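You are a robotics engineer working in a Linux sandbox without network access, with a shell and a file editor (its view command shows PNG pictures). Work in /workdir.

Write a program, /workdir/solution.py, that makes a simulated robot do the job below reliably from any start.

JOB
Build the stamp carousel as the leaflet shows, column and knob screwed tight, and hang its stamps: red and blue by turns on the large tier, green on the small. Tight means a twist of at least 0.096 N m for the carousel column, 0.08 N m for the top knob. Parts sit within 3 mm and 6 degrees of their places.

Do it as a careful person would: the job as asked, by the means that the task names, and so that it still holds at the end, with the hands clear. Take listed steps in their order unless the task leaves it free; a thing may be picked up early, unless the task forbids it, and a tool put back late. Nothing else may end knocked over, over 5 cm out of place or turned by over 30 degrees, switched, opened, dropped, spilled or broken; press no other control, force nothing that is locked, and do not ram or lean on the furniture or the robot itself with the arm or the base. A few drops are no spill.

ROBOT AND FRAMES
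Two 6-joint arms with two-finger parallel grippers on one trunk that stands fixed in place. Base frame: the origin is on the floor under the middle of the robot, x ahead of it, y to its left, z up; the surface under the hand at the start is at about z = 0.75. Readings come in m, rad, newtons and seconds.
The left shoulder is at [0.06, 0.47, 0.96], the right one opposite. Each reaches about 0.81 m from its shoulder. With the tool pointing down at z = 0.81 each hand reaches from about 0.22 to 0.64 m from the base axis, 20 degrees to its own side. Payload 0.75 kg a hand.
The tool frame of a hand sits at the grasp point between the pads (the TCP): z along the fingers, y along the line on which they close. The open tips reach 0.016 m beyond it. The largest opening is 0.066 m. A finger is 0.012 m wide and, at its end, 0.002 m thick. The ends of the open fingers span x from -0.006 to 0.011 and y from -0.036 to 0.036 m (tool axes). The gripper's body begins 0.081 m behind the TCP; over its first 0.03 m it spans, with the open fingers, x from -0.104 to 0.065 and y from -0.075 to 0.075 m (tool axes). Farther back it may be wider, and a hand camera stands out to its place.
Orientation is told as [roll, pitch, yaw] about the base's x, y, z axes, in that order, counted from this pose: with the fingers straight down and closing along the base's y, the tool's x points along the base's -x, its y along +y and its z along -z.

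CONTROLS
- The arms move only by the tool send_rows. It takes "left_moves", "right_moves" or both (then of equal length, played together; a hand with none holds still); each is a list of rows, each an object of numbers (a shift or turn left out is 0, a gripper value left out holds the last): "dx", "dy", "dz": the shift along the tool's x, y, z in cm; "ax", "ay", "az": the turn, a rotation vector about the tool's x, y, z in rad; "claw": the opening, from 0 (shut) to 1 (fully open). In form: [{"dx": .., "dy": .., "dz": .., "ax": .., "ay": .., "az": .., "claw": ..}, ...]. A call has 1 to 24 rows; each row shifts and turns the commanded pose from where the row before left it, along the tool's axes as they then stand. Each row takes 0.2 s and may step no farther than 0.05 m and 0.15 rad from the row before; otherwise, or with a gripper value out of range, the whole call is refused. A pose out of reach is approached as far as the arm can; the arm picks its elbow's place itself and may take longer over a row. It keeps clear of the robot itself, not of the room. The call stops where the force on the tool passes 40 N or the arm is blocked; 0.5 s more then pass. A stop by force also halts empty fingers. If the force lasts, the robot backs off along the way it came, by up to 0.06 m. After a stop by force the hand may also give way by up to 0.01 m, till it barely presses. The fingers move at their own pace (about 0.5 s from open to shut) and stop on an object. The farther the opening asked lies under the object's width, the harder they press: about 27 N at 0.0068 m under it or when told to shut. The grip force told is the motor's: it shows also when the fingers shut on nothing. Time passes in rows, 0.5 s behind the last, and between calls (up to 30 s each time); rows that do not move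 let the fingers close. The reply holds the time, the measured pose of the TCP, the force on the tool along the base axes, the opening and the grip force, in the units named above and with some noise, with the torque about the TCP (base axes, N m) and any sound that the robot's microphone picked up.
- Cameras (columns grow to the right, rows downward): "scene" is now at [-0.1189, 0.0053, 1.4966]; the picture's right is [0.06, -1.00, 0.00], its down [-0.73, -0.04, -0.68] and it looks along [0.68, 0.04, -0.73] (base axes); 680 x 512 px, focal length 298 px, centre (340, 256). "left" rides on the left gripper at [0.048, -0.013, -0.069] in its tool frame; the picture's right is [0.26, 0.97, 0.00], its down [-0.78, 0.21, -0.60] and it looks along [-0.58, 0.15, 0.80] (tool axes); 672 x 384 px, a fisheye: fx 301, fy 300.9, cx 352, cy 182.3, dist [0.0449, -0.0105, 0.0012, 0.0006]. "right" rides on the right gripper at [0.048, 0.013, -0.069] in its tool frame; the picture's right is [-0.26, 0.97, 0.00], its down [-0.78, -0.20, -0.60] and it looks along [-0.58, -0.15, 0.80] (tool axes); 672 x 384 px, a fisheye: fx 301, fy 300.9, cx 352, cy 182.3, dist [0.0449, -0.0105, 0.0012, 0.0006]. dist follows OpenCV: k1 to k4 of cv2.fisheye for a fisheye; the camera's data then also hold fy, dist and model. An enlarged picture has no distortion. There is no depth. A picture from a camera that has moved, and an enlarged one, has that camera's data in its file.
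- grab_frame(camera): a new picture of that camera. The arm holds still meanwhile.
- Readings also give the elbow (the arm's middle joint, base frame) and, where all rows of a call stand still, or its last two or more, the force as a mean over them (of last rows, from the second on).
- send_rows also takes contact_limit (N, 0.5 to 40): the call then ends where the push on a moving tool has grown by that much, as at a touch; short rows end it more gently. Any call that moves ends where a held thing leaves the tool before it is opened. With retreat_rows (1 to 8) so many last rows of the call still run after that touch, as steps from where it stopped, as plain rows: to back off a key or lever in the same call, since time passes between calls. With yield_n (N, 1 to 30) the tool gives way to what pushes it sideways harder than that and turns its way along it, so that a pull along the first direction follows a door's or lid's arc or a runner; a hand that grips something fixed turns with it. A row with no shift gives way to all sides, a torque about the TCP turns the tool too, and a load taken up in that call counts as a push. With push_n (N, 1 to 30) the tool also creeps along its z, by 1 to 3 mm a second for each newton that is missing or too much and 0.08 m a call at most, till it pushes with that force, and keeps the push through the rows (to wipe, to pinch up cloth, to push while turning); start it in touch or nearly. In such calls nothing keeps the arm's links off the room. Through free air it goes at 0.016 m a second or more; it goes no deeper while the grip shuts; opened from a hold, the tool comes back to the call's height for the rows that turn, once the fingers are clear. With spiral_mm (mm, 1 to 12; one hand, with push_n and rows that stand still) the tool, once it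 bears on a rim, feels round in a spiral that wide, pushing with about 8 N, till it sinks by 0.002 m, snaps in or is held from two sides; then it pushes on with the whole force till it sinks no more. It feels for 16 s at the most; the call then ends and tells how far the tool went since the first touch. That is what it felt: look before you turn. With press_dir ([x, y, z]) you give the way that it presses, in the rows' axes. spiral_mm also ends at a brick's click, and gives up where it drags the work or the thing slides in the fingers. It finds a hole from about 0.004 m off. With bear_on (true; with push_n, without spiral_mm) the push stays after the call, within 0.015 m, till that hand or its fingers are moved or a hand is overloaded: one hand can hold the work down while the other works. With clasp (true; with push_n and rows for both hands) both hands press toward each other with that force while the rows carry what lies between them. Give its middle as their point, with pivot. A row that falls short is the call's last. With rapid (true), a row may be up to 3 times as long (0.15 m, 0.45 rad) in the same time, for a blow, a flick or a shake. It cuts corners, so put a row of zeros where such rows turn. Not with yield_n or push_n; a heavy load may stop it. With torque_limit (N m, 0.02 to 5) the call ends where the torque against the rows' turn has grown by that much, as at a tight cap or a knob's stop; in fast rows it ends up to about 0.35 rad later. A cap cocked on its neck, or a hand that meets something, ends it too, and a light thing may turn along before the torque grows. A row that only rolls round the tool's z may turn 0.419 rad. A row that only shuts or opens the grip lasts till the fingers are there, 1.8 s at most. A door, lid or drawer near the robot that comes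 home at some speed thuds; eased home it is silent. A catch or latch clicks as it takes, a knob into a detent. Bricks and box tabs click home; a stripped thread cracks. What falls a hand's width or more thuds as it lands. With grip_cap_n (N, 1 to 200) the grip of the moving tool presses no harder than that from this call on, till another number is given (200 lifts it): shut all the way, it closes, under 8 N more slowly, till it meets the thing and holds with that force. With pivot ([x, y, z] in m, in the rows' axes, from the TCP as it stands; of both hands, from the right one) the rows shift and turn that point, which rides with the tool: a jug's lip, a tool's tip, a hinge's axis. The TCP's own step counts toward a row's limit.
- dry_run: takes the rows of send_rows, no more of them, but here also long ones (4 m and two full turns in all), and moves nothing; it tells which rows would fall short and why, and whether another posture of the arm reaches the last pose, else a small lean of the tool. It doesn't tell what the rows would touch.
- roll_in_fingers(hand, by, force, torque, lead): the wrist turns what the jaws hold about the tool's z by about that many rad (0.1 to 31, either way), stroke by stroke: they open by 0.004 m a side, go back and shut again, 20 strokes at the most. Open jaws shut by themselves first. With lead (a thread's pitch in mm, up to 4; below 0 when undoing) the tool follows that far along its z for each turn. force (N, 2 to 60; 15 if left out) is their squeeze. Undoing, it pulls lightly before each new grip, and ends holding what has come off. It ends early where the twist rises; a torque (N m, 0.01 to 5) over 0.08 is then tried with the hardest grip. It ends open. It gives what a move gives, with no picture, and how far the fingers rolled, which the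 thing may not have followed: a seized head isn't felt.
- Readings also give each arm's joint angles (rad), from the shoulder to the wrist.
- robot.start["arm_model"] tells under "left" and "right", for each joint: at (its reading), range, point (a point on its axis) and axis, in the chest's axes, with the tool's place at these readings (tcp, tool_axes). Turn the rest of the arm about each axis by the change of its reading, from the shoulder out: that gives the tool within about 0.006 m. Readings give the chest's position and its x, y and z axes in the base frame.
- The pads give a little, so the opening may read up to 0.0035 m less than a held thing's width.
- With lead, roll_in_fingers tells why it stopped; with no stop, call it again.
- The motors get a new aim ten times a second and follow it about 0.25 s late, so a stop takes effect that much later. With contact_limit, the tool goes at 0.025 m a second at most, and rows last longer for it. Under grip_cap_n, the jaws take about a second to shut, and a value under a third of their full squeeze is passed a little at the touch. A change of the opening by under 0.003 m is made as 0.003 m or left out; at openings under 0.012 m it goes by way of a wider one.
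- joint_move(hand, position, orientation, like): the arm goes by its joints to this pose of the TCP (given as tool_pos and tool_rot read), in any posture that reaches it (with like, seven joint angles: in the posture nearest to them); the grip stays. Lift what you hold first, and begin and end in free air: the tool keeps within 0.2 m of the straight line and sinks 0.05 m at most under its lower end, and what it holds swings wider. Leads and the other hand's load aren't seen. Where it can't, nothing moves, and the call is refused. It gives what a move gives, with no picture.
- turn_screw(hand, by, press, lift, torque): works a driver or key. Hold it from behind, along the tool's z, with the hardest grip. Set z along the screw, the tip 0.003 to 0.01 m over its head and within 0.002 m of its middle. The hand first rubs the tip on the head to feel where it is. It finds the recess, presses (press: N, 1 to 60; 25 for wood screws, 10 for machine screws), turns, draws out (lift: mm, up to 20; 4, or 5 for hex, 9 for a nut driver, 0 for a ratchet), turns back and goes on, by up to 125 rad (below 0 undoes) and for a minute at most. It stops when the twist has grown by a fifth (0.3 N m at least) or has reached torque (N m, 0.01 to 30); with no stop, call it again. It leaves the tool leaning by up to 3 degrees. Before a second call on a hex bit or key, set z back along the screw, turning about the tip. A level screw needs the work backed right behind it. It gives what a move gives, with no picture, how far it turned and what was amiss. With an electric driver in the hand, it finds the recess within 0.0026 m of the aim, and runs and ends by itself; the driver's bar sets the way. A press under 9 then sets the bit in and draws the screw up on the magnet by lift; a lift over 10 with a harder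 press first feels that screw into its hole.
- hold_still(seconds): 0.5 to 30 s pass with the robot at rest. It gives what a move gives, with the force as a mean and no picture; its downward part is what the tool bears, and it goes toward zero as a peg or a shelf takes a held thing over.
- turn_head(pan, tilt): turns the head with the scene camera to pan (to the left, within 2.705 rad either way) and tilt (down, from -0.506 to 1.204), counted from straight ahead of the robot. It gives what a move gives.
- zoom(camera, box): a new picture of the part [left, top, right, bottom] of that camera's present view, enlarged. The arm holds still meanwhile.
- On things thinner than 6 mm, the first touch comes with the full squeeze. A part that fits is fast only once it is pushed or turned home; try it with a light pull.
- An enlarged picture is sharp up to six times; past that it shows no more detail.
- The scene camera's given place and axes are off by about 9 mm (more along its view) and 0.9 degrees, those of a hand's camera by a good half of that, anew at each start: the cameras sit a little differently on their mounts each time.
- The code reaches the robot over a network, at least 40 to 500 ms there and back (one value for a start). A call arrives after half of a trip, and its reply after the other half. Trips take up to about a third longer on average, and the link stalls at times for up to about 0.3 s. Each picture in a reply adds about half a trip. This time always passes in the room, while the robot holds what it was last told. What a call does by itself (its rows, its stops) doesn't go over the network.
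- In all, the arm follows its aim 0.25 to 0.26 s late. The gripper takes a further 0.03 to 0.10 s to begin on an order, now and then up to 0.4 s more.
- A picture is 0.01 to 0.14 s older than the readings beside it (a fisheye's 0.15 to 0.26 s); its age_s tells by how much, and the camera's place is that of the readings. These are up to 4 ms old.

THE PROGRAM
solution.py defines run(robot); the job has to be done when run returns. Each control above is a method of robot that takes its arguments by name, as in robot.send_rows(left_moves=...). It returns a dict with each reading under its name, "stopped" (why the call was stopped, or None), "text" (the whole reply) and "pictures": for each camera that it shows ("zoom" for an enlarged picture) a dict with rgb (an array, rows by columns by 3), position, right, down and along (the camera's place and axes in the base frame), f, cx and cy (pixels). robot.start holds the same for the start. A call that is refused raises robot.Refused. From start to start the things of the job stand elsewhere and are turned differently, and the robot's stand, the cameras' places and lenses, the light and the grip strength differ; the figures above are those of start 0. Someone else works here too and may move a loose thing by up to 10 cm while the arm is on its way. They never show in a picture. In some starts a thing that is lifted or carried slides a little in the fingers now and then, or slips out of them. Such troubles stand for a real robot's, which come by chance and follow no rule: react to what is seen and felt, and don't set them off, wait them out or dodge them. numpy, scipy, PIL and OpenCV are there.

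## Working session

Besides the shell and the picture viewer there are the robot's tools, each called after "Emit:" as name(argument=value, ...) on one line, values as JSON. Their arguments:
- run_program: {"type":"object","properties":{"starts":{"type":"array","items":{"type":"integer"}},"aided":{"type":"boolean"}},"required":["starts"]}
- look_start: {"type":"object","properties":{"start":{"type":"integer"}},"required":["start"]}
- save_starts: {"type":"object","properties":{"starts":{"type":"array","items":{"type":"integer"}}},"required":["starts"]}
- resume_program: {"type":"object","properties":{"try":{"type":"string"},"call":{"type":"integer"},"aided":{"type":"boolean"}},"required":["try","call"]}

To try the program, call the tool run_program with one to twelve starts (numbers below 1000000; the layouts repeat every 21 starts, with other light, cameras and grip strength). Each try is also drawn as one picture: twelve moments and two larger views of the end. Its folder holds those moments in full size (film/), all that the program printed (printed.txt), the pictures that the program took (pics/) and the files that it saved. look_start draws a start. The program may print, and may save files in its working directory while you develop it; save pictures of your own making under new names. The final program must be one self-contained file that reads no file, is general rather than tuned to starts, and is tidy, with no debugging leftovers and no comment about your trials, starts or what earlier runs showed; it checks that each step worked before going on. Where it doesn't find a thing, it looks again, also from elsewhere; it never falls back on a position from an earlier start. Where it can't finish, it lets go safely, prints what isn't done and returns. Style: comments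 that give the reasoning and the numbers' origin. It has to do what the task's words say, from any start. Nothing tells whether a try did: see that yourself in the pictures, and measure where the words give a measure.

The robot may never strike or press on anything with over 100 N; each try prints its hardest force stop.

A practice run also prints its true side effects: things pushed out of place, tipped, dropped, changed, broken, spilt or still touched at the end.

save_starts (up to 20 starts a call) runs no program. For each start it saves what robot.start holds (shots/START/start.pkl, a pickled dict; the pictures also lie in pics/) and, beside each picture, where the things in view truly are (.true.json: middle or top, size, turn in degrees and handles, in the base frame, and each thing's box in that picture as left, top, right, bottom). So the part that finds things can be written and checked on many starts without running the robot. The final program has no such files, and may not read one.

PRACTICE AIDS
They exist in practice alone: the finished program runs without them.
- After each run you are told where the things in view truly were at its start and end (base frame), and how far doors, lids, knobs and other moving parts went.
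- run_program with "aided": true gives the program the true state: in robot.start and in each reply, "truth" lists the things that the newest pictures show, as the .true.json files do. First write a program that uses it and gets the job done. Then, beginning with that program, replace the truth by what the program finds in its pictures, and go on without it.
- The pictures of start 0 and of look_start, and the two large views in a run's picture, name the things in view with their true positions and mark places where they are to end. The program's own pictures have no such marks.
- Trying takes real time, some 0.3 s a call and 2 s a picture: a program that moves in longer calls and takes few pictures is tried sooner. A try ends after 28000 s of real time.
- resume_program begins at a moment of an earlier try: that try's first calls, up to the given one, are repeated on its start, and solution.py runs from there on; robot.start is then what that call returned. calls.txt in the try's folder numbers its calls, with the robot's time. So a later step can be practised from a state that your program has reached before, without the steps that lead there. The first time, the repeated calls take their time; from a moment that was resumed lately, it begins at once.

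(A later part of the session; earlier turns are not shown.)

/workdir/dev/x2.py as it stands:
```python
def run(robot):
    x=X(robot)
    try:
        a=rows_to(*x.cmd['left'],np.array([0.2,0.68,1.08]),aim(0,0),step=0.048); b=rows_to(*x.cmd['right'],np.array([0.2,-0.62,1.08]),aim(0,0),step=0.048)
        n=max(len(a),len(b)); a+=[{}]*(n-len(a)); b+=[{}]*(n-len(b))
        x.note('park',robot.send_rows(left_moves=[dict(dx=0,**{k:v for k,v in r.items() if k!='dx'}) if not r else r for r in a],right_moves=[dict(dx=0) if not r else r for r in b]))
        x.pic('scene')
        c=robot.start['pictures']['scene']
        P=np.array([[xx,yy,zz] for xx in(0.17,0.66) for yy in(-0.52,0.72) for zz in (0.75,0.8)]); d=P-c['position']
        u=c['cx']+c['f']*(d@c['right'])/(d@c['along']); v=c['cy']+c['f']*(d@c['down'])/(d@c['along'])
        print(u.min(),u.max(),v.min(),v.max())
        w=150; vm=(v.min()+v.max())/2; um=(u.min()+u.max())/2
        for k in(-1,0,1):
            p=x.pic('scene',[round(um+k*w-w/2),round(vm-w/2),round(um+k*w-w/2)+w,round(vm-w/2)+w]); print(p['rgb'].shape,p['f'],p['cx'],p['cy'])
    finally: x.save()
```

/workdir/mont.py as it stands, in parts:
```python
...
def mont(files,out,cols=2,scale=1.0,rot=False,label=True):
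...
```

Emit:
run_program(starts=[0,2,3,5,7,9,12,14,16,19], aided=true)

```text
start 0: the program ran to its end; ended at 4 s after 5 calls; force stops 0; side effects: none; picture: runs/005_start0/film.png
truly, at the start (base frame, m): brass bush middle [0.319, 0.189, 0.767], turned -80.0 degrees; brass bush middle [0.39, 0.265, 0.767], turned -90.0 degrees; spacer sleeve middle [0.54, 0.4, 0.787], turned -90.0 degrees; large tier middle [0.401, 0.4, 0.771], turned -68.0 degrees; small tier middle [0.511, 0.288, 0.77], turned -45.0 degrees; red round stamp middle [0.409, -0.05, 0.795], turned -90.0 degrees; blue round stamp middle [0.361, 0.005, 0.795], turned 112.0 degrees; red round stamp middle [0.455, -0.097, 0.795], turned 135.0 degrees; blue round stamp middle [0.395, -0.181, 0.795], turned -170.0 degrees; red round stamp middle [0.351, -0.253, 0.783], turned 72.0 degrees; blue round stamp middle [0.511, -0.067, 0.795], turned -143.0 degrees; red round stamp middle [0.343, -0.05, 0.795], turned -90.0 degrees; blue round stamp middle [0.406, -0.124, 0.795], turned -93.0 degrees; green round stamp middle [0.475, 0.008, 0.795], turned -90.0 degrees; green round stamp middle [0.343, -0.108, 0.795], turned -90.0 degrees; green round stamp middle [0.501, -0.255, 0.762], turned 5.0 degrees
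truly, at the end (base frame, m): brass bush middle [0.319, 0.189, 0.767], turned -80.0 degrees; brass bush middle [0.39, 0.265, 0.767], turned -90.0 degrees; spacer sleeve middle [0.54, 0.4, 0.787], turned -90.0 degrees; large tier middle [0.401, 0.4, 0.771], turned -68.0 degrees; small tier middle [0.511, 0.288, 0.77], turned -45.0 degrees; red round stamp middle [0.409, -0.05, 0.795], turned -90.0 degrees; blue round stamp middle [0.361, 0.005, 0.795], turned 112.0 degrees; red round stamp middle [0.455, -0.097, 0.795], turned 135.0 degrees; blue round stamp middle [0.395, -0.181, 0.795], turned -170.0 degrees; red round stamp middle [0.351, -0.253, 0.783], turned 72.0 degrees; blue round stamp middle [0.511, -0.067, 0.795], turned -143.0 degrees; red round stamp middle [0.343, -0.05, 0.795], turned -90.0 degrees; blue round stamp middle [0.406, -0.124, 0.795], turned -93.0 degrees; green round stamp middle [0.475, 0.008, 0.795], turned -90.0 degrees; green round stamp middle [0.343, -0.108, 0.795], turned -90.0 degrees; green round stamp middle [0.501, -0.255, 0.762], turned 5.0 degrees
58.41790826869436 575.6599732510882 220.20251622997338 387.8629185566841
(512, 680, 3) 1017.3 930.5 92.2
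(512, 680, 3) 1017.3 418.5 92.2
(512, 680, 3) 1017.3 -93.5 92.2

start 2: the program ran to its end; ended at 4 s after 5 calls; force stops 0; side effects: none; picture: runs/005_start2/film.png
truly, at the start (base frame, m): brass bush middle [0.294, 0.278, 0.759], turned 92.0 degrees; brass bush middle [0.39, 0.315, 0.767], turned -90.0 degrees; spacer sleeve middle [0.538, 0.589, 0.775], turned 88.0 degrees; large tier middle [0.401, 0.45, 0.771], turned -68.0 degrees; small tier middle [0.511, 0.338, 0.77], turned -45.0 degrees; red round stamp middle [0.409, 0.0, 0.795], turned -90.0 degrees; blue round stamp middle [0.32, 0.044, 0.795], turned 136.0 degrees; red round stamp middle [0.504, -0.068, 0.795], turned -115.0 degrees; blue round stamp middle [0.443, -0.167, 0.783], turned -119.0 degrees; red round stamp middle [0.322, -0.102, 0.795], turned -90.0 degrees; blue round stamp middle [0.475, 0.0, 0.795], turned -90.0 degrees; red round stamp middle [0.348, -0.007, 0.795], turned 17.0 degrees; blue round stamp middle [0.432, -0.085, 0.795], turned 176.0 degrees; green round stamp middle [0.512, 0.048, 0.795], turned -136.0 degrees; green round stamp middle [0.311, -0.058, 0.795], turned 155.0 degrees; green round stamp middle [0.518, -0.125, 0.795], turned -159.0 degrees
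truly, at the end (base frame, m): brass bush middle [0.294, 0.278, 0.759], turned 92.0 degrees; brass bush middle [0.39, 0.315, 0.767], turned -90.0 degrees; spacer sleeve middle [0.538, 0.589, 0.775], turned 88.0 degrees; large tier middle [0.401, 0.45, 0.771], turned -68.0 degrees; small tier middle [0.511, 0.338, 0.77], turned -45.0 degrees; red round stamp middle [0.409, 0.0, 0.795], turned -90.0 degrees; blue round stamp middle [0.32, 0.044, 0.795], turned 136.0 degrees; red round stamp middle [0.504, -0.068, 0.795], turned -115.0 degrees; blue round stamp middle [0.443, -0.167, 0.783], turned -119.0 degrees; red round stamp middle [0.322, -0.102, 0.795], turned -90.0 degrees; blue round stamp middle [0.475, 0.0, 0.795], turned -90.0 degrees; red round stamp middle [0.348, -0.007, 0.795], turned 17.0 degrees; blue round stamp middle [0.432, -0.085, 0.795], turned 176.0 degrees; green round stamp middle [0.512, 0.048, 0.795], turned -136.0 degrees; green round stamp middle [0.311, -0.058, 0.795], turned 155.0 degrees; green round stamp middle [0.518, -0.125, 0.795], turned -159.0 degrees
140.14833964045366 585.7989848211892 179.23303402186383 380.44349574277965
(512, 680, 3) 914.1 773.5 174.1
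(512, 680, 3) 914.1 261.5 174.1
(512, 680, 3) 914.1 -250.5 174.1

start 3: the program ran to its end; ended at 3 s after 5 calls; force stops 0; side effects: none; picture: runs/005_start3/film.png
truly, at the start (base frame, m): brass bush middle [0.272, 0.18, 0.767], turned 123.0 degrees; brass bush middle [0.34, 0.265, 0.767], turned -90.0 degrees; spacer sleeve middle [0.494, 0.524, 0.757], turned 2.0 degrees; large tier middle [0.351, 0.4, 0.771], turned -68.0 degrees; small tier middle [0.461, 0.288, 0.77], turned -45.0 degrees; red round stamp middle [0.333, -0.051, 0.795], turned 150.0 degrees; blue round stamp middle [0.269, 0.017, 0.795], turned 38.0 degrees; red round stamp middle [0.425, -0.108, 0.795], turned -90.0 degrees; blue round stamp middle [0.395, -0.213, 0.783], turned 68.0 degrees; red round stamp middle [0.28, -0.245, 0.783], turned 176.0 degrees; blue round stamp middle [0.469, -0.086, 0.795], turned -177.0 degrees; red round stamp middle [0.282, -0.051, 0.795], turned -12.0 degrees; blue round stamp middle [0.337, -0.108, 0.795], turned -59.0 degrees; green round stamp middle [0.411, -0.026, 0.795], turned -56.0 degrees; green round stamp middle [0.258, -0.153, 0.795], turned 100.0 degrees; green round stamp middle [0.468, -0.189, 0.795], turned -85.0 degrees
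truly, at the end (base frame, m): brass bush middle [0.272, 0.18, 0.767], turned 123.0 degrees; brass bush middle [0.34, 0.265, 0.767], turned -90.0 degrees; spacer sleeve middle [0.494, 0.524, 0.757], turned 2.0 degrees; large tier middle [0.351, 0.4, 0.771], turned -68.0 degrees; small tier middle [0.461, 0.288, 0.77], turned -45.0 degrees; red round stamp middle [0.333, -0.051, 0.795], turned 150.0 degrees; blue round stamp middle [0.269, 0.017, 0.795], turned 38.0 degrees; red round stamp middle [0.425, -0.108, 0.795], turned -90.0 degrees; blue round stamp middle [0.395, -0.213, 0.783], turned 68.0 degrees; red round stamp middle [0.28, -0.245, 0.783], turned 176.0 degrees; blue round stamp middle [0.469, -0.086, 0.795], turned -177.0 degrees; red round stamp middle [0.282, -0.051, 0.795], turned -12.0 degrees; blue round stamp middle [0.337, -0.108, 0.795], turned -59.0 degrees; green round stamp middle [0.411, -0.026, 0.795], turned -56.0 degrees; green round stamp middle [0.258, -0.153, 0.795], turned 100.0 degrees; green round stamp middle [0.468, -0.189, 0.795], turned -85.0 degrees
95.66999764664902 591.856546676012 221.1747979354012 413.0166402524355
(512, 680, 3) 975.8 838.3 47.8
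(512, 680, 3) 975.8 326.3 47.8
(512, 680, 3) 975.8 -185.7 47.8

start 5: the program ran to its end; ended at 4 s after 5 calls; force stops 0; side effects: none; picture: runs/005_start5/film.png
truly, at the start (base frame, m): brass bush middle [0.316, 0.105, 0.767], turned 109.0 degrees; brass bush middle [0.39, 0.115, 0.767], turned -90.0 degrees; spacer sleeve middle [0.54, 0.25, 0.787], turned -90.0 degrees; large tier middle [0.401, 0.25, 0.771], turned -68.0 degrees; small tier middle [0.511, 0.138, 0.77], turned -45.0 degrees; red round stamp middle [0.409, -0.2, 0.795], turned -90.0 degrees; blue round stamp middle [0.343, -0.142, 0.795], turned -90.0 degrees; red round stamp middle [0.523, -0.247, 0.795], turned 141.0 degrees; blue round stamp middle [0.36, -0.37, 0.783], turned -51.0 degrees; red round stamp middle [0.311, -0.4, 0.783], turned 164.0 degrees; blue round stamp middle [0.475, -0.2, 0.795], turned -90.0 degrees; red round stamp middle [0.343, -0.2, 0.795], turned -90.0 degrees; blue round stamp middle [0.387, -0.287, 0.795], turned 135.0 degrees; green round stamp middle [0.475, -0.142, 0.795], turned -90.0 degrees; green round stamp middle [0.324, -0.26, 0.795], turned -85.0 degrees; green round stamp middle [0.524, -0.387, 0.783], turned -13.0 degrees
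truly, at the end (base frame, m): brass bush middle [0.316, 0.105, 0.767], turned 109.0 degrees; brass bush middle [0.39, 0.115, 0.767], turned -90.0 degrees; spacer sleeve middle [0.54, 0.25, 0.787], turned -90.0 degrees; large tier middle [0.401, 0.25, 0.771], turned -68.0 degrees; small tier middle [0.511, 0.138, 0.77], turned -45.0 degrees; red round stamp middle [0.409, -0.2, 0.795], turned -90.0 degrees; blue round stamp middle [0.343, -0.142, 0.795], turned -90.0 degrees; red round stamp middle [0.523, -0.247, 0.795], turned 141.0 degrees; blue round stamp middle [0.36, -0.37, 0.783], turned -51.0 degrees; red round stamp middle [0.311, -0.4, 0.783], turned 164.0 degrees; blue round stamp middle [0.475, -0.2, 0.795], turned -90.0 degrees; red round stamp middle [0.343, -0.2, 0.795], turned -90.0 degrees; blue round stamp middle [0.387, -0.287, 0.795], turned 135.0 degrees; green round stamp middle [0.475, -0.142, 0.795], turned -90.0 degrees; green round stamp middle [0.324, -0.26, 0.795], turned -85.0 degrees; green round stamp middle [0.524, -0.387, 0.783], turned -13.0 degrees
44.55385775130139 526.4890652900992 259.3147330978493 413.1347289748654
(512, 680, 3) 885.0 1036.3 -17.1
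(512, 680, 3) 885.0 524.3 -17.1
(512, 680, 3) 885.0 12.3 -17.1

start 7: the program ran to its end; ended at 6 s after 5 calls; force stops 0; side effects: none; picture: runs/005_start7/film.png
truly, at the start (base frame, m): brass bush middle [0.458, 0.115, 0.767], turned 137.0 degrees; brass bush middle [0.29, 0.215, 0.767], turned -90.0 degrees; spacer sleeve middle [0.453, 0.457, 0.775], turned -2.0 degrees; large tier middle [0.301, 0.35, 0.771], turned -68.0 degrees; small tier middle [0.411, 0.238, 0.77], turned -45.0 degrees; red round stamp middle [0.329, -0.11, 0.795], turned 142.0 degrees; blue round stamp middle [0.243, -0.042, 0.795], turned -90.0 degrees; red round stamp middle [0.393, -0.149, 0.795], turned -3.0 degrees; blue round stamp middle [0.275, -0.293, 0.783], turned -130.0 degrees; red round stamp middle [0.243, -0.216, 0.795], turned -90.0 degrees; blue round stamp middle [0.405, -0.096, 0.795], turned -44.0 degrees; red round stamp middle [0.243, -0.1, 0.795], turned -90.0 degrees; blue round stamp middle [0.309, -0.158, 0.795], turned -90.0 degrees; green round stamp middle [0.375, -0.042, 0.795], turned -90.0 degrees; green round stamp middle [0.212, -0.143, 0.795], turned -16.0 degrees; green round stamp middle [0.395, -0.274, 0.783], turned 97.0 degrees
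truly, at the end (base frame, m): brass bush middle [0.458, 0.115, 0.767], turned 137.0 degrees; brass bush middle [0.29, 0.215, 0.767], turned -90.0 degrees; spacer sleeve middle [0.453, 0.457, 0.775], turned -2.0 degrees; large tier middle [0.301, 0.35, 0.771], turned -68.0 degrees; small tier middle [0.411, 0.238, 0.77], turned -45.0 degrees; red round stamp middle [0.329, -0.11, 0.795], turned 142.0 degrees; blue round stamp middle [0.243, -0.042, 0.795], turned -90.0 degrees; red round stamp middle [0.393, -0.149, 0.795], turned -3.0 degrees; blue round stamp middle [0.275, -0.293, 0.783], turned -130.0 degrees; red round stamp middle [0.243, -0.216, 0.795], turned -90.0 degrees; blue round stamp middle [0.405, -0.096, 0.795], turned -44.0 degrees; red round stamp middle [0.243, -0.1, 0.795], turned -90.0 degrees; blue round stamp middle [0.309, -0.158, 0.795], turned -90.0 degrees; green round stamp middle [0.375, -0.042, 0.795], turned -90.0 degrees; green round stamp middle [0.212, -0.143, 0.795], turned -16.0 degrees; green round stamp middle [0.395, -0.274, 0.783], turned 97.0 degrees
86.17942160196708 644.2573336537948 154.4233590492132 402.7463985918733
(512, 680, 3) 1148.0 766.7 177.5
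(512, 680, 3) 1148.0 254.7 177.5
(512, 680, 3) 1148.0 -257.3 177.5

start 9: the program ran to its end; ended at 4 s after 5 calls; force stops 0; side effects: none; picture: runs/005_start9/film.png
truly, at the start (base frame, m): brass bush middle [0.337, 0.168, 0.767], turned -90.0 degrees; brass bush middle [0.39, 0.165, 0.767], turned -90.0 degrees; spacer sleeve middle [0.579, 0.436, 0.775], turned 155.0 degrees; large tier middle [0.401, 0.3, 0.771], turned -67.0 degrees; small tier middle [0.511, 0.188, 0.77], turned -45.0 degrees; red round stamp middle [0.409, -0.15, 0.795], turned -90.0 degrees; blue round stamp middle [0.343, -0.092, 0.795], turned -90.0 degrees; red round stamp middle [0.458, -0.208, 0.795], turned -101.0 degrees; blue round stamp middle [0.44, -0.274, 0.795], turned 84.0 degrees; red round stamp middle [0.379, -0.349, 0.762], turned -178.0 degrees; blue round stamp middle [0.513, -0.15, 0.795], turned -53.0 degrees; red round stamp middle [0.329, -0.146, 0.795], turned 46.0 degrees; blue round stamp middle [0.409, -0.208, 0.795], turned -90.0 degrees; green round stamp middle [0.469, -0.066, 0.795], turned -90.0 degrees; green round stamp middle [0.374, -0.256, 0.795], turned 172.0 degrees; green round stamp middle [0.523, -0.326, 0.783], turned -146.0 degrees
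truly, at the end (base frame, m): brass bush middle [0.337, 0.168, 0.767], turned -90.0 degrees; brass bush middle [0.39, 0.165, 0.767], turned -90.0 degrees; spacer sleeve middle [0.579, 0.436, 0.775], turned 155.0 degrees; large tier middle [0.401, 0.3, 0.771], turned -67.0 degrees; small tier middle [0.511, 0.188, 0.77], turned -45.0 degrees; red round stamp middle [0.409, -0.15, 0.795], turned -90.0 degrees; blue round stamp middle [0.343, -0.092, 0.795], turned -90.0 degrees; red round stamp middle [0.458, -0.208, 0.795], turned -101.0 degrees; blue round stamp middle [0.44, -0.274, 0.795], turned 84.0 degrees; red round stamp middle [0.379, -0.349, 0.762], turned -178.0 degrees; blue round stamp middle [0.513, -0.15, 0.795], turned -53.0 degrees; red round stamp middle [0.329, -0.146, 0.795], turned 46.0 degrees; blue round stamp middle [0.409, -0.208, 0.795], turned -90.0 degrees; green round stamp middle [0.469, -0.066, 0.795], turned -90.0 degrees; green round stamp middle [0.374, -0.256, 0.795], turned 172.0 degrees; green round stamp middle [0.523, -0.326, 0.783], turned -146.0 degrees
-15.834410143556454 571.7756392097257 167.11752786466974 351.7215737770603
(512, 680, 3) 1174.0 1063.6 245.8
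(512, 680, 3) 1174.0 551.6 245.8
(512, 680, 3) 1174.0 39.6 245.8

start 12: the program ran to its end; ended at 4 s after 5 calls; force stops 0; side effects: none; picture: runs/005_start12/film.png
truly, at the start (base frame, m): brass bush middle [0.433, 0.115, 0.767], turned 84.0 degrees; brass bush middle [0.29, 0.215, 0.767], turned -90.0 degrees; spacer sleeve middle [0.494, 0.453, 0.775], turned 11.0 degrees; large tier middle [0.301, 0.35, 0.771], turned -68.0 degrees; small tier middle [0.411, 0.238, 0.77], turned -45.0 degrees; red round stamp middle [0.309, -0.1, 0.795], turned -90.0 degrees; blue round stamp middle [0.243, -0.042, 0.795], turned -90.0 degrees; red round stamp middle [0.36, -0.168, 0.795], turned -23.0 degrees; blue round stamp middle [0.345, -0.295, 0.762], turned 179.0 degrees; red round stamp middle [0.219, -0.236, 0.795], turned -77.0 degrees; blue round stamp middle [0.375, -0.1, 0.795], turned -90.0 degrees; red round stamp middle [0.261, -0.114, 0.795], turned 176.0 degrees; blue round stamp middle [0.311, -0.145, 0.795], turned 106.0 degrees; green round stamp middle [0.375, -0.042, 0.795], turned -90.0 degrees; green round stamp middle [0.254, -0.189, 0.795], turned -17.0 degrees; green round stamp middle [0.412, -0.21, 0.795], turned -12.0 degrees
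truly, at the end (base frame, m): brass bush middle [0.433, 0.115, 0.767], turned 84.0 degrees; brass bush middle [0.29, 0.215, 0.767], turned -90.0 degrees; spacer sleeve middle [0.494, 0.453, 0.775], turned 11.0 degrees; large tier middle [0.301, 0.35, 0.771], turned -68.0 degrees; small tier middle [0.411, 0.238, 0.77], turned -45.0 degrees; red round stamp middle [0.309, -0.1, 0.795], turned -90.0 degrees; blue round stamp middle [0.243, -0.042, 0.795], turned -90.0 degrees; red round stamp middle [0.36, -0.168, 0.795], turned -23.0 degrees; blue round stamp middle [0.345, -0.295, 0.762], turned 179.0 degrees; red round stamp middle [0.219, -0.236, 0.795], turned -77.0 degrees; blue round stamp middle [0.375, -0.1, 0.795], turned -90.0 degrees; red round stamp middle [0.261, -0.114, 0.795], turned 176.0 degrees; blue round stamp middle [0.311, -0.145, 0.795], turned 106.0 degrees; green round stamp middle [0.375, -0.042, 0.795], turned -90.0 degrees; green round stamp middle [0.254, -0.189, 0.795], turned -17.0 degrees; green round stamp middle [0.412, -0.21, 0.795], turned -12.0 degrees
111.57631183895927 626.7670139339023 99.56182919201657 351.0106282358403
(512, 680, 3) 1085.8 753.0 361.8
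(512, 680, 3) 1085.8 241.0 361.8
(512, 680, 3) 1085.8 -271.0 361.8

start 14: the program ran to its end; ended at 4 s after 5 calls; force stops 0; side effects: none; picture: runs/005_start14/film.png
truly, at the start (base frame, m): brass bush middle [0.546, 0.18, 0.767], turned 51.0 degrees; brass bush middle [0.39, 0.315, 0.767], turned -90.0 degrees; spacer sleeve middle [0.577, 0.558, 0.775], turned 76.0 degrees; large tier middle [0.401, 0.45, 0.771], turned -68.0 degrees; small tier middle [0.511, 0.338, 0.77], turned -45.0 degrees; red round stamp middle [0.409, 0.0, 0.795], turned -90.0 degrees; blue round stamp middle [0.311, 0.057, 0.795], turned 115.0 degrees; red round stamp middle [0.464, -0.068, 0.795], turned 56.0 degrees; blue round stamp middle [0.409, -0.116, 0.795], turned -90.0 degrees; red round stamp middle [0.31, -0.127, 0.795], turned 164.0 degrees; blue round stamp middle [0.52, -0.001, 0.795], turned -37.0 degrees; red round stamp middle [0.343, 0.0, 0.795], turned -90.0 degrees; blue round stamp middle [0.409, -0.058, 0.795], turned -90.0 degrees; green round stamp middle [0.475, 0.058, 0.795], turned -90.0 degrees; green round stamp middle [0.357, -0.066, 0.795], turned 127.0 degrees; green round stamp middle [0.428, -0.179, 0.783], turned -90.0 degrees
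truly, at the end (base frame, m): brass bush middle [0.546, 0.18, 0.767], turned 51.0 degrees; brass bush middle [0.39, 0.315, 0.767], turned -90.0 degrees; spacer sleeve middle [0.577, 0.558, 0.775], turned 76.0 degrees; large tier middle [0.401, 0.45, 0.771], turned -68.0 degrees; small tier middle [0.511, 0.338, 0.77], turned -45.0 degrees; red round stamp middle [0.409, 0.0, 0.795], turned -90.0 degrees; blue round stamp middle [0.311, 0.057, 0.795], turned 115.0 degrees; red round stamp middle [0.464, -0.068, 0.795], turned 56.0 degrees; blue round stamp middle [0.409, -0.116, 0.795], turned -90.0 degrees; red round stamp middle [0.31, -0.127, 0.795], turned 164.0 degrees; blue round stamp middle [0.52, -0.001, 0.795], turned -37.0 degrees; red round stamp middle [0.343, 0.0, 0.795], turned -90.0 degrees; blue round stamp middle [0.409, -0.058, 0.795], turned -90.0 degrees; green round stamp middle [0.475, 0.058, 0.795], turned -90.0 degrees; green round stamp middle [0.357, -0.066, 0.795], turned 127.0 degrees; green round stamp middle [0.428, -0.179, 0.783], turned -90.0 degrees
161.30813816580937 627.2185841771857 215.5299319169292 458.7138348440068
(512, 680, 3) 909.4 667.7 -20.5
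(512, 680, 3) 909.4 155.7 -20.5
(512, 680, 3) 909.4 -356.3 -20.5

start 16: the program ran to its end; ended at 4 s after 5 calls; force stops 0; side effects: none; picture: runs/005_start16/film.png
truly, at the start (base frame, m): brass bush middle [0.243, 0.101, 0.759], turned -97.0 degrees; brass bush middle [0.34, 0.265, 0.767], turned -90.0 degrees; spacer sleeve middle [0.519, 0.558, 0.775], turned -68.0 degrees; large tier middle [0.351, 0.4, 0.771], turned -68.0 degrees; small tier middle [0.461, 0.288, 0.77], turned -45.0 degrees; red round stamp middle [0.359, -0.05, 0.795], turned -90.0 degrees; blue round stamp middle [0.293, 0.008, 0.795], turned -90.0 degrees; red round stamp middle [0.457, -0.098, 0.795], turned 150.0 degrees; blue round stamp middle [0.319, -0.253, 0.783], turned 57.0 degrees; red round stamp middle [0.258, -0.18, 0.795], turned 152.0 degrees; blue round stamp middle [0.425, -0.05, 0.795], turned -90.0 degrees; red round stamp middle [0.293, -0.05, 0.795], turned -90.0 degrees; blue round stamp middle [0.321, -0.093, 0.795], turned 83.0 degrees; green round stamp middle [0.409, -0.003, 0.795], turned -67.0 degrees; green round stamp middle [0.263, -0.091, 0.795], turned 105.0 degrees; green round stamp middle [0.408, -0.262, 0.783], turned -58.0 degrees
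truly, at the end (base frame, m): brass bush middle [0.243, 0.101, 0.759], turned -97.0 degrees; brass bush middle [0.34, 0.265, 0.767], turned -90.0 degrees; spacer sleeve middle [0.519, 0.558, 0.775], turned -68.0 degrees; large tier middle [0.351, 0.4, 0.771], turned -68.0 degrees; small tier middle [0.461, 0.288, 0.77], turned -45.0 degrees; red round stamp middle [0.359, -0.05, 0.795], turned -90.0 degrees; blue round stamp middle [0.293, 0.008, 0.795], turned -90.0 degrees; red round stamp middle [0.457, -0.098, 0.795], turned 150.0 degrees; blue round stamp middle [0.319, -0.253, 0.783], turned 57.0 degrees; red round stamp middle [0.258, -0.18, 0.795], turned 152.0 degrees; blue round stamp middle [0.425, -0.05, 0.795], turned -90.0 degrees; red round stamp middle [0.293, -0.05, 0.795], turned -90.0 degrees; blue round stamp middle [0.321, -0.093, 0.795], turned 83.0 degrees; green round stamp middle [0.409, -0.003, 0.795], turned -67.0 degrees; green round stamp middle [0.263, -0.091, 0.795], turned 105.0 degrees; green round stamp middle [0.408, -0.262, 0.783], turned -58.0 degrees
77.1083946277621 600.8824001881873 146.8789294582937 350.8081355447505
(512, 680, 3) 1080.2 855.4 279.9
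(512, 680, 3) 1080.2 343.4 279.9
(512, 680, 3) 1080.2 -168.6 279.9

start 19: the program ran to its end; ended at 5 s after 5 calls; force stops 0; side effects: none; picture: runs/005_start19/film.png
truly, at the start (base frame, m): brass bush middle [0.262, 0.013, 0.767], turned 12.0 degrees; brass bush middle [0.34, 0.165, 0.767], turned -90.0 degrees; spacer sleeve middle [0.518, 0.428, 0.775], turned -121.0 degrees; large tier middle [0.351, 0.3, 0.771], turned -68.0 degrees; small tier middle [0.461, 0.188, 0.77], turned -45.0 degrees; red round stamp middle [0.337, -0.153, 0.795], turned -163.0 degrees; blue round stamp middle [0.262, -0.084, 0.795], turned 4.0 degrees; red round stamp middle [0.47, -0.237, 0.795], turned 140.0 degrees; blue round stamp middle [0.363, -0.337, 0.783], turned 119.0 degrees; red round stamp middle [0.286, -0.326, 0.783], turned 25.0 degrees; blue round stamp middle [0.427, -0.166, 0.795], turned 10.0 degrees; red round stamp middle [0.267, -0.156, 0.795], turned -30.0 degrees; blue round stamp middle [0.372, -0.261, 0.795], turned 135.0 degrees; green round stamp middle [0.413, -0.092, 0.795], turned 175.0 degrees; green round stamp middle [0.261, -0.22, 0.795], turned 111.0 degrees; green round stamp middle [0.431, -0.286, 0.795], turned 118.0 degrees
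truly, at the end (base frame, m): brass bush middle [0.262, 0.013, 0.767], turned 12.0 degrees; brass bush middle [0.34, 0.165, 0.767], turned -90.0 degrees; spacer sleeve middle [0.518, 0.428, 0.775], turned -121.0 degrees; large tier middle [0.351, 0.3, 0.771], turned -68.0 degrees; small tier middle [0.461, 0.188, 0.77], turned -45.0 degrees; red round stamp middle [0.337, -0.153, 0.795], turned -163.0 degrees; blue round stamp middle [0.262, -0.084, 0.795], turned 4.0 degrees; red round stamp middle [0.47, -0.237, 0.795], turned 140.0 degrees; blue round stamp middle [0.363, -0.337, 0.783], turned 119.0 degrees; red round stamp middle [0.286, -0.326, 0.783], turned 25.0 degrees; blue round stamp middle [0.427, -0.166, 0.795], turned 10.0 degrees; red round stamp middle [0.267, -0.156, 0.795], turned -30.0 degrees; blue round stamp middle [0.372, -0.261, 0.795], turned 135.0 degrees; green round stamp middle [0.413, -0.092, 0.795], turned 175.0 degrees; green round stamp middle [0.261, -0.22, 0.795], turned 111.0 degrees; green round stamp middle [0.431, -0.286, 0.795], turned 118.0 degrees
8.113198010028555 561.8905172814434 212.11787534965666 379.6120323932928
(512, 680, 3) 1081.7 1039.7 119.5
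(512, 680, 3) 1081.7 527.7 119.5
(512, 680, 3) 1081.7 15.7 119.5
```

```bash
cd /workdir; ls runs; cat runs/005*/printed.txt; ls runs/005*/pics
```

```text
002_start1
003_start0
004_start0
005_start0
005_start12
005_start14
005_start16
005_start19
005_start2
005_start3
005_start5
005_start7
005_start9
58.41790826869436 575.6599732510882 220.20251622997338 387.8629185566841
(512, 680, 3) 1017.3 930.5 92.2
(512, 680, 3) 1017.3 418.5 92.2
(512, 680, 3) 1017.3 -93.5 92.2
111.57631183895927 626.7670139339023 99.56182919201657 351.0106282358403
(512, 680, 3) 1085.8 753.0 361.8
(512, 680, 3) 1085.8 241.0 361.8
(512, 680, 3) 1085.8 -271.0 361.8
161.30813816580937 627.2185841771857 215.5299319169292 458.7138348440068
(512, 680, 3) 909.4 667.7 -20.5
(512, 680, 3) 909.4 155.7 -20.5
(512, 680, 3) 909.4 -356.3 -20.5
77.1083946277621 600.8824001881873 146.8789294582937 350.8081355447505
(512, 680, 3) 1080.2 855.4 279.9
(512, 680, 3) 1080.2 343.4 279.9
(512, 680, 3) 1080.2 -168.6 279.9
8.113198010028555 561.8905172814434 212.11787534965666 379.6120323932928
(512, 680, 3) 1081.7 1039.7 119.5
(512, 680, 3) 1081.7 527.7 119.5
(512, 680, 3) 1081.7 15.7 119.5
140.14833964045366 585.7989848211892 179.23303402186383 380.44349574277965
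(512, 680, 3) 914.1 773.5 174.1
(512, 680, 3) 914.1 261.5 174.1
(512, 680, 3) 914.1 -250.5 174.1
95.66999764664902 591.856546676012 221.1747979354012 413.0166402524355
(512, 680, 3) 975.8 838.3 47.8
(512, 680, 3) 975.8 326.3 47.8
(512, 680, 3) 975.8 -185.7 47.8
44.55385775130139 526.4890652900992 259.3147330978493 413.1347289748654
(512, 680, 3) 885.0 1036.3 -17.1
(512, 680, 3) 885.0 524.3 -17.1
(512, 680, 3) 885.0 12.3 -17.1
86.17942160196708 644.2573336537948 154.4233590492132 402.7463985918733
(512, 680, 3) 1148.0 766.7 177.5
(512, 680, 3) 1148.0 254.7 177.5
(512, 680, 3) 1148.0 -257.3 177.5
-15.834410143556454 571.7756392097257 167.11752786466974 351.7215737770603
(512, 680, 3) 1174.0 1063.6 245.8
(512, 680, 3) 1174.0 551.6 245.8
(512, 680, 3) 1174.0 39.6 245.8
runs/005_start0/pics:
000_left.json
000_left.png
000_right.json
000_right.png
000_scene.json
000_scene.png
002_scene.json
002_scene.png
003_zoom.json
003_zoom.png
004_zoom.json
004_zoom.png
005_zoom.json
005_zoom.png

runs/005_start12/pics:
000_left.json
000_left.png
000_right.json
000_right.png
000_scene.json
000_scene.png
002_scene.json
002_scene.png
003_zoom.json
003_zoom.png
004_zoom.json
004_zoom.png
005_zoom.json
005_zoom.png

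runs/005_start14/pics:
000_left.json
000_left.png
000_right.json
000_right.png
000_scene.json
000_scene.png
002_scene.json
002_scene.png
003_zoom.json
003_zoom.png
004_zoom.json
004_zoom.png
005_zoom.json
005_zoom.png

runs/005_start16/pics:
000_left.json
000_left.png
000_right.json
000_right.png
000_scene.json
000_scene.png
002_scene.json
002_scene.png
003_zoom.json
003_zoom.png
004_zoom.json
004_zoom.png
005_zoom.json
005_zoom.png

runs/005_start19/pics:
000_left.json
000_left.png
000_right.json
000_right.png
000_scene.json
000_scene.png
002_scene.json
002_scene.png
003_zoom.json
003_zoom.png
004_zoom.json
004_zoom.png
005_zoom.json
005_zoom.png

runs/005_start2/pics:
000_left.json
000_left.png
000_right.json
000_right.png
000_scene.json
000_scene.png
002_scene.json
002_scene.png
003_zoom.json
003_zoom.png
004_zoom.json
004_zoom.png
005_zoom.json
005_zoom.png

runs/005_start3/pics:
000_left.json
000_left.png
000_right.json
000_right.png
000_scene.json
000_scene.png
002_scene.json
002_scene.png
003_zoom.json
003_zoom.png
004_zoom.json
004_zoom.png
005_zoom.json
005_zoom.png

runs/005_start5/pics:
000_left.json
000_left.png
000_right.json
000_right.png
000_scene.json
000_scene.png
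002_scene.json
002_scene.png
003_zoom.json
003_zoom.png
004_zoom.json
004_zoom.png
005_zoom.json
005_zoom.png

runs/005_start7/pics:
000_left.json
000_left.png
000_right.json
000_right.png
000_scene.json
000_scene.png
002_scene.json
002_scene.png
003_zoom.json
003_zoom.png
004_zoom.json
004_zoom.png
005_zoom.json
005_zoom.png

runs/005_start9/pics:
000_left.json
000_left.png
000_right.json
000_right.png
000_scene.json
000_scene.png
002_scene.json
002_scene.png
003_zoom.json
003_zoom.png
004_zoom.json
004_zoom.png
005_zoom.json
005_zoom.png
```

```bash
cd /workdir; cat > dev/ds.py <<'EOF'
import json,pickle,glob,cv2,numpy as np,os
def load_run(d):
    L=pickle.load(open(d+'/log.pkl','rb'))
    fs=sorted([f for f in glob.glob(d+'/pics/*.png') if not os.path.basename(f).startswith('000_')],key=lambda f:int(os.path.basename(f).split('_')[0]))
    assert len(fs)==len(L['pics']),(len(fs),len(L['pics']))
    for f,p in zip(fs,L['pics']): p['file']=f; p['rgb']=cv2.imread(f)[:,:,::-1].copy()
    return L
def proj(p,P):
    d=np.asarray(P)-p['position']; x,y,z=d@p['right'],d@p['down'],d@p['along']
    if p.get('model')=='fisheye':
        r=np.hypot(x,y); th=np.arctan2(r,z); k=p['dist']; td=th*(1+k[0]*th**2+k[1]*th**4+k[2]*th**6+k[3]*th**8)
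        return np.stack([p['cx']+p['f']*td*x/r,p['cy']+p['fy']*td*y/r],-1)
    return np.stack([p['cx']+p['f']*x/z,p['cy']+p['f']*y/z],-1)
def ortho(pics,z=0.762,res=0.002,xr=(0.15,0.75),yr=(-0.5,0.8)):
    xs=np.arange(xr[1],xr[0],-res); ys=np.arange(yr[1],yr[0],-res)
    G=np.stack(list(np.meshgrid(xs,ys,indexing='ij'))+[np.full((len(xs),len(ys)),z)],-1)
    out=np.zeros(G.shape,np.uint8)
    for p in pics:
        uv=proj(p,G).astype(np.float32); h,w=p['rgb'].shape[:2]
        m=(uv[...,0]>0)&(uv[...,0]<w-1)&(uv[...,1]>0)&(uv[...,1]<h-1)
        out[m]=cv2.remap(p['rgb'],uv[...,0],uv[...,1],cv2.INTER_LINEAR)[m]
    return out
EOF
python3 - <<'EOF'
import sys; sys.path.insert(0,'dev'); sys.path.insert(0,'.')
from ds import *; from mont import mont
ims=[]
for s in [0,2,3,5,7,9,12,14,16,19]:
    L=load_run(f'runs/005_start{s}'); o=ortho(L['pics'],res=0.0017,yr=(-0.45,0.7),xr=(0.17,0.72))[:,:,::-1].copy(); cv2.putText(o,str(s),(5,20),0,0.7,(0,255,255),2); ims.append(o)
    print(s,L['pics'][0]['position'],L['pics'][0]['f'])
mont(ims,'/tmp/a.png',2)
EOF
```

```text
0 [-0.1189  0.0053  1.4966] 298.0
2 [-0.127   0.019   1.4886] 267.8
3 [-0.1182  0.0129  1.4989] 285.9
5 [-0.1129 -0.0047  1.5068] 259.3
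7 [-0.1278  0.0182  1.4873] 336.3
9 [-0.1273 -0.0037  1.4855] 343.9
12 [-0.1385  0.019   1.4766] 318.1
14 [-0.121   0.0284  1.5003] 266.4
16 [-0.1305  0.0114  1.4829] 316.5
19 [-0.1207 -0.0028  1.4939] 316.9
```

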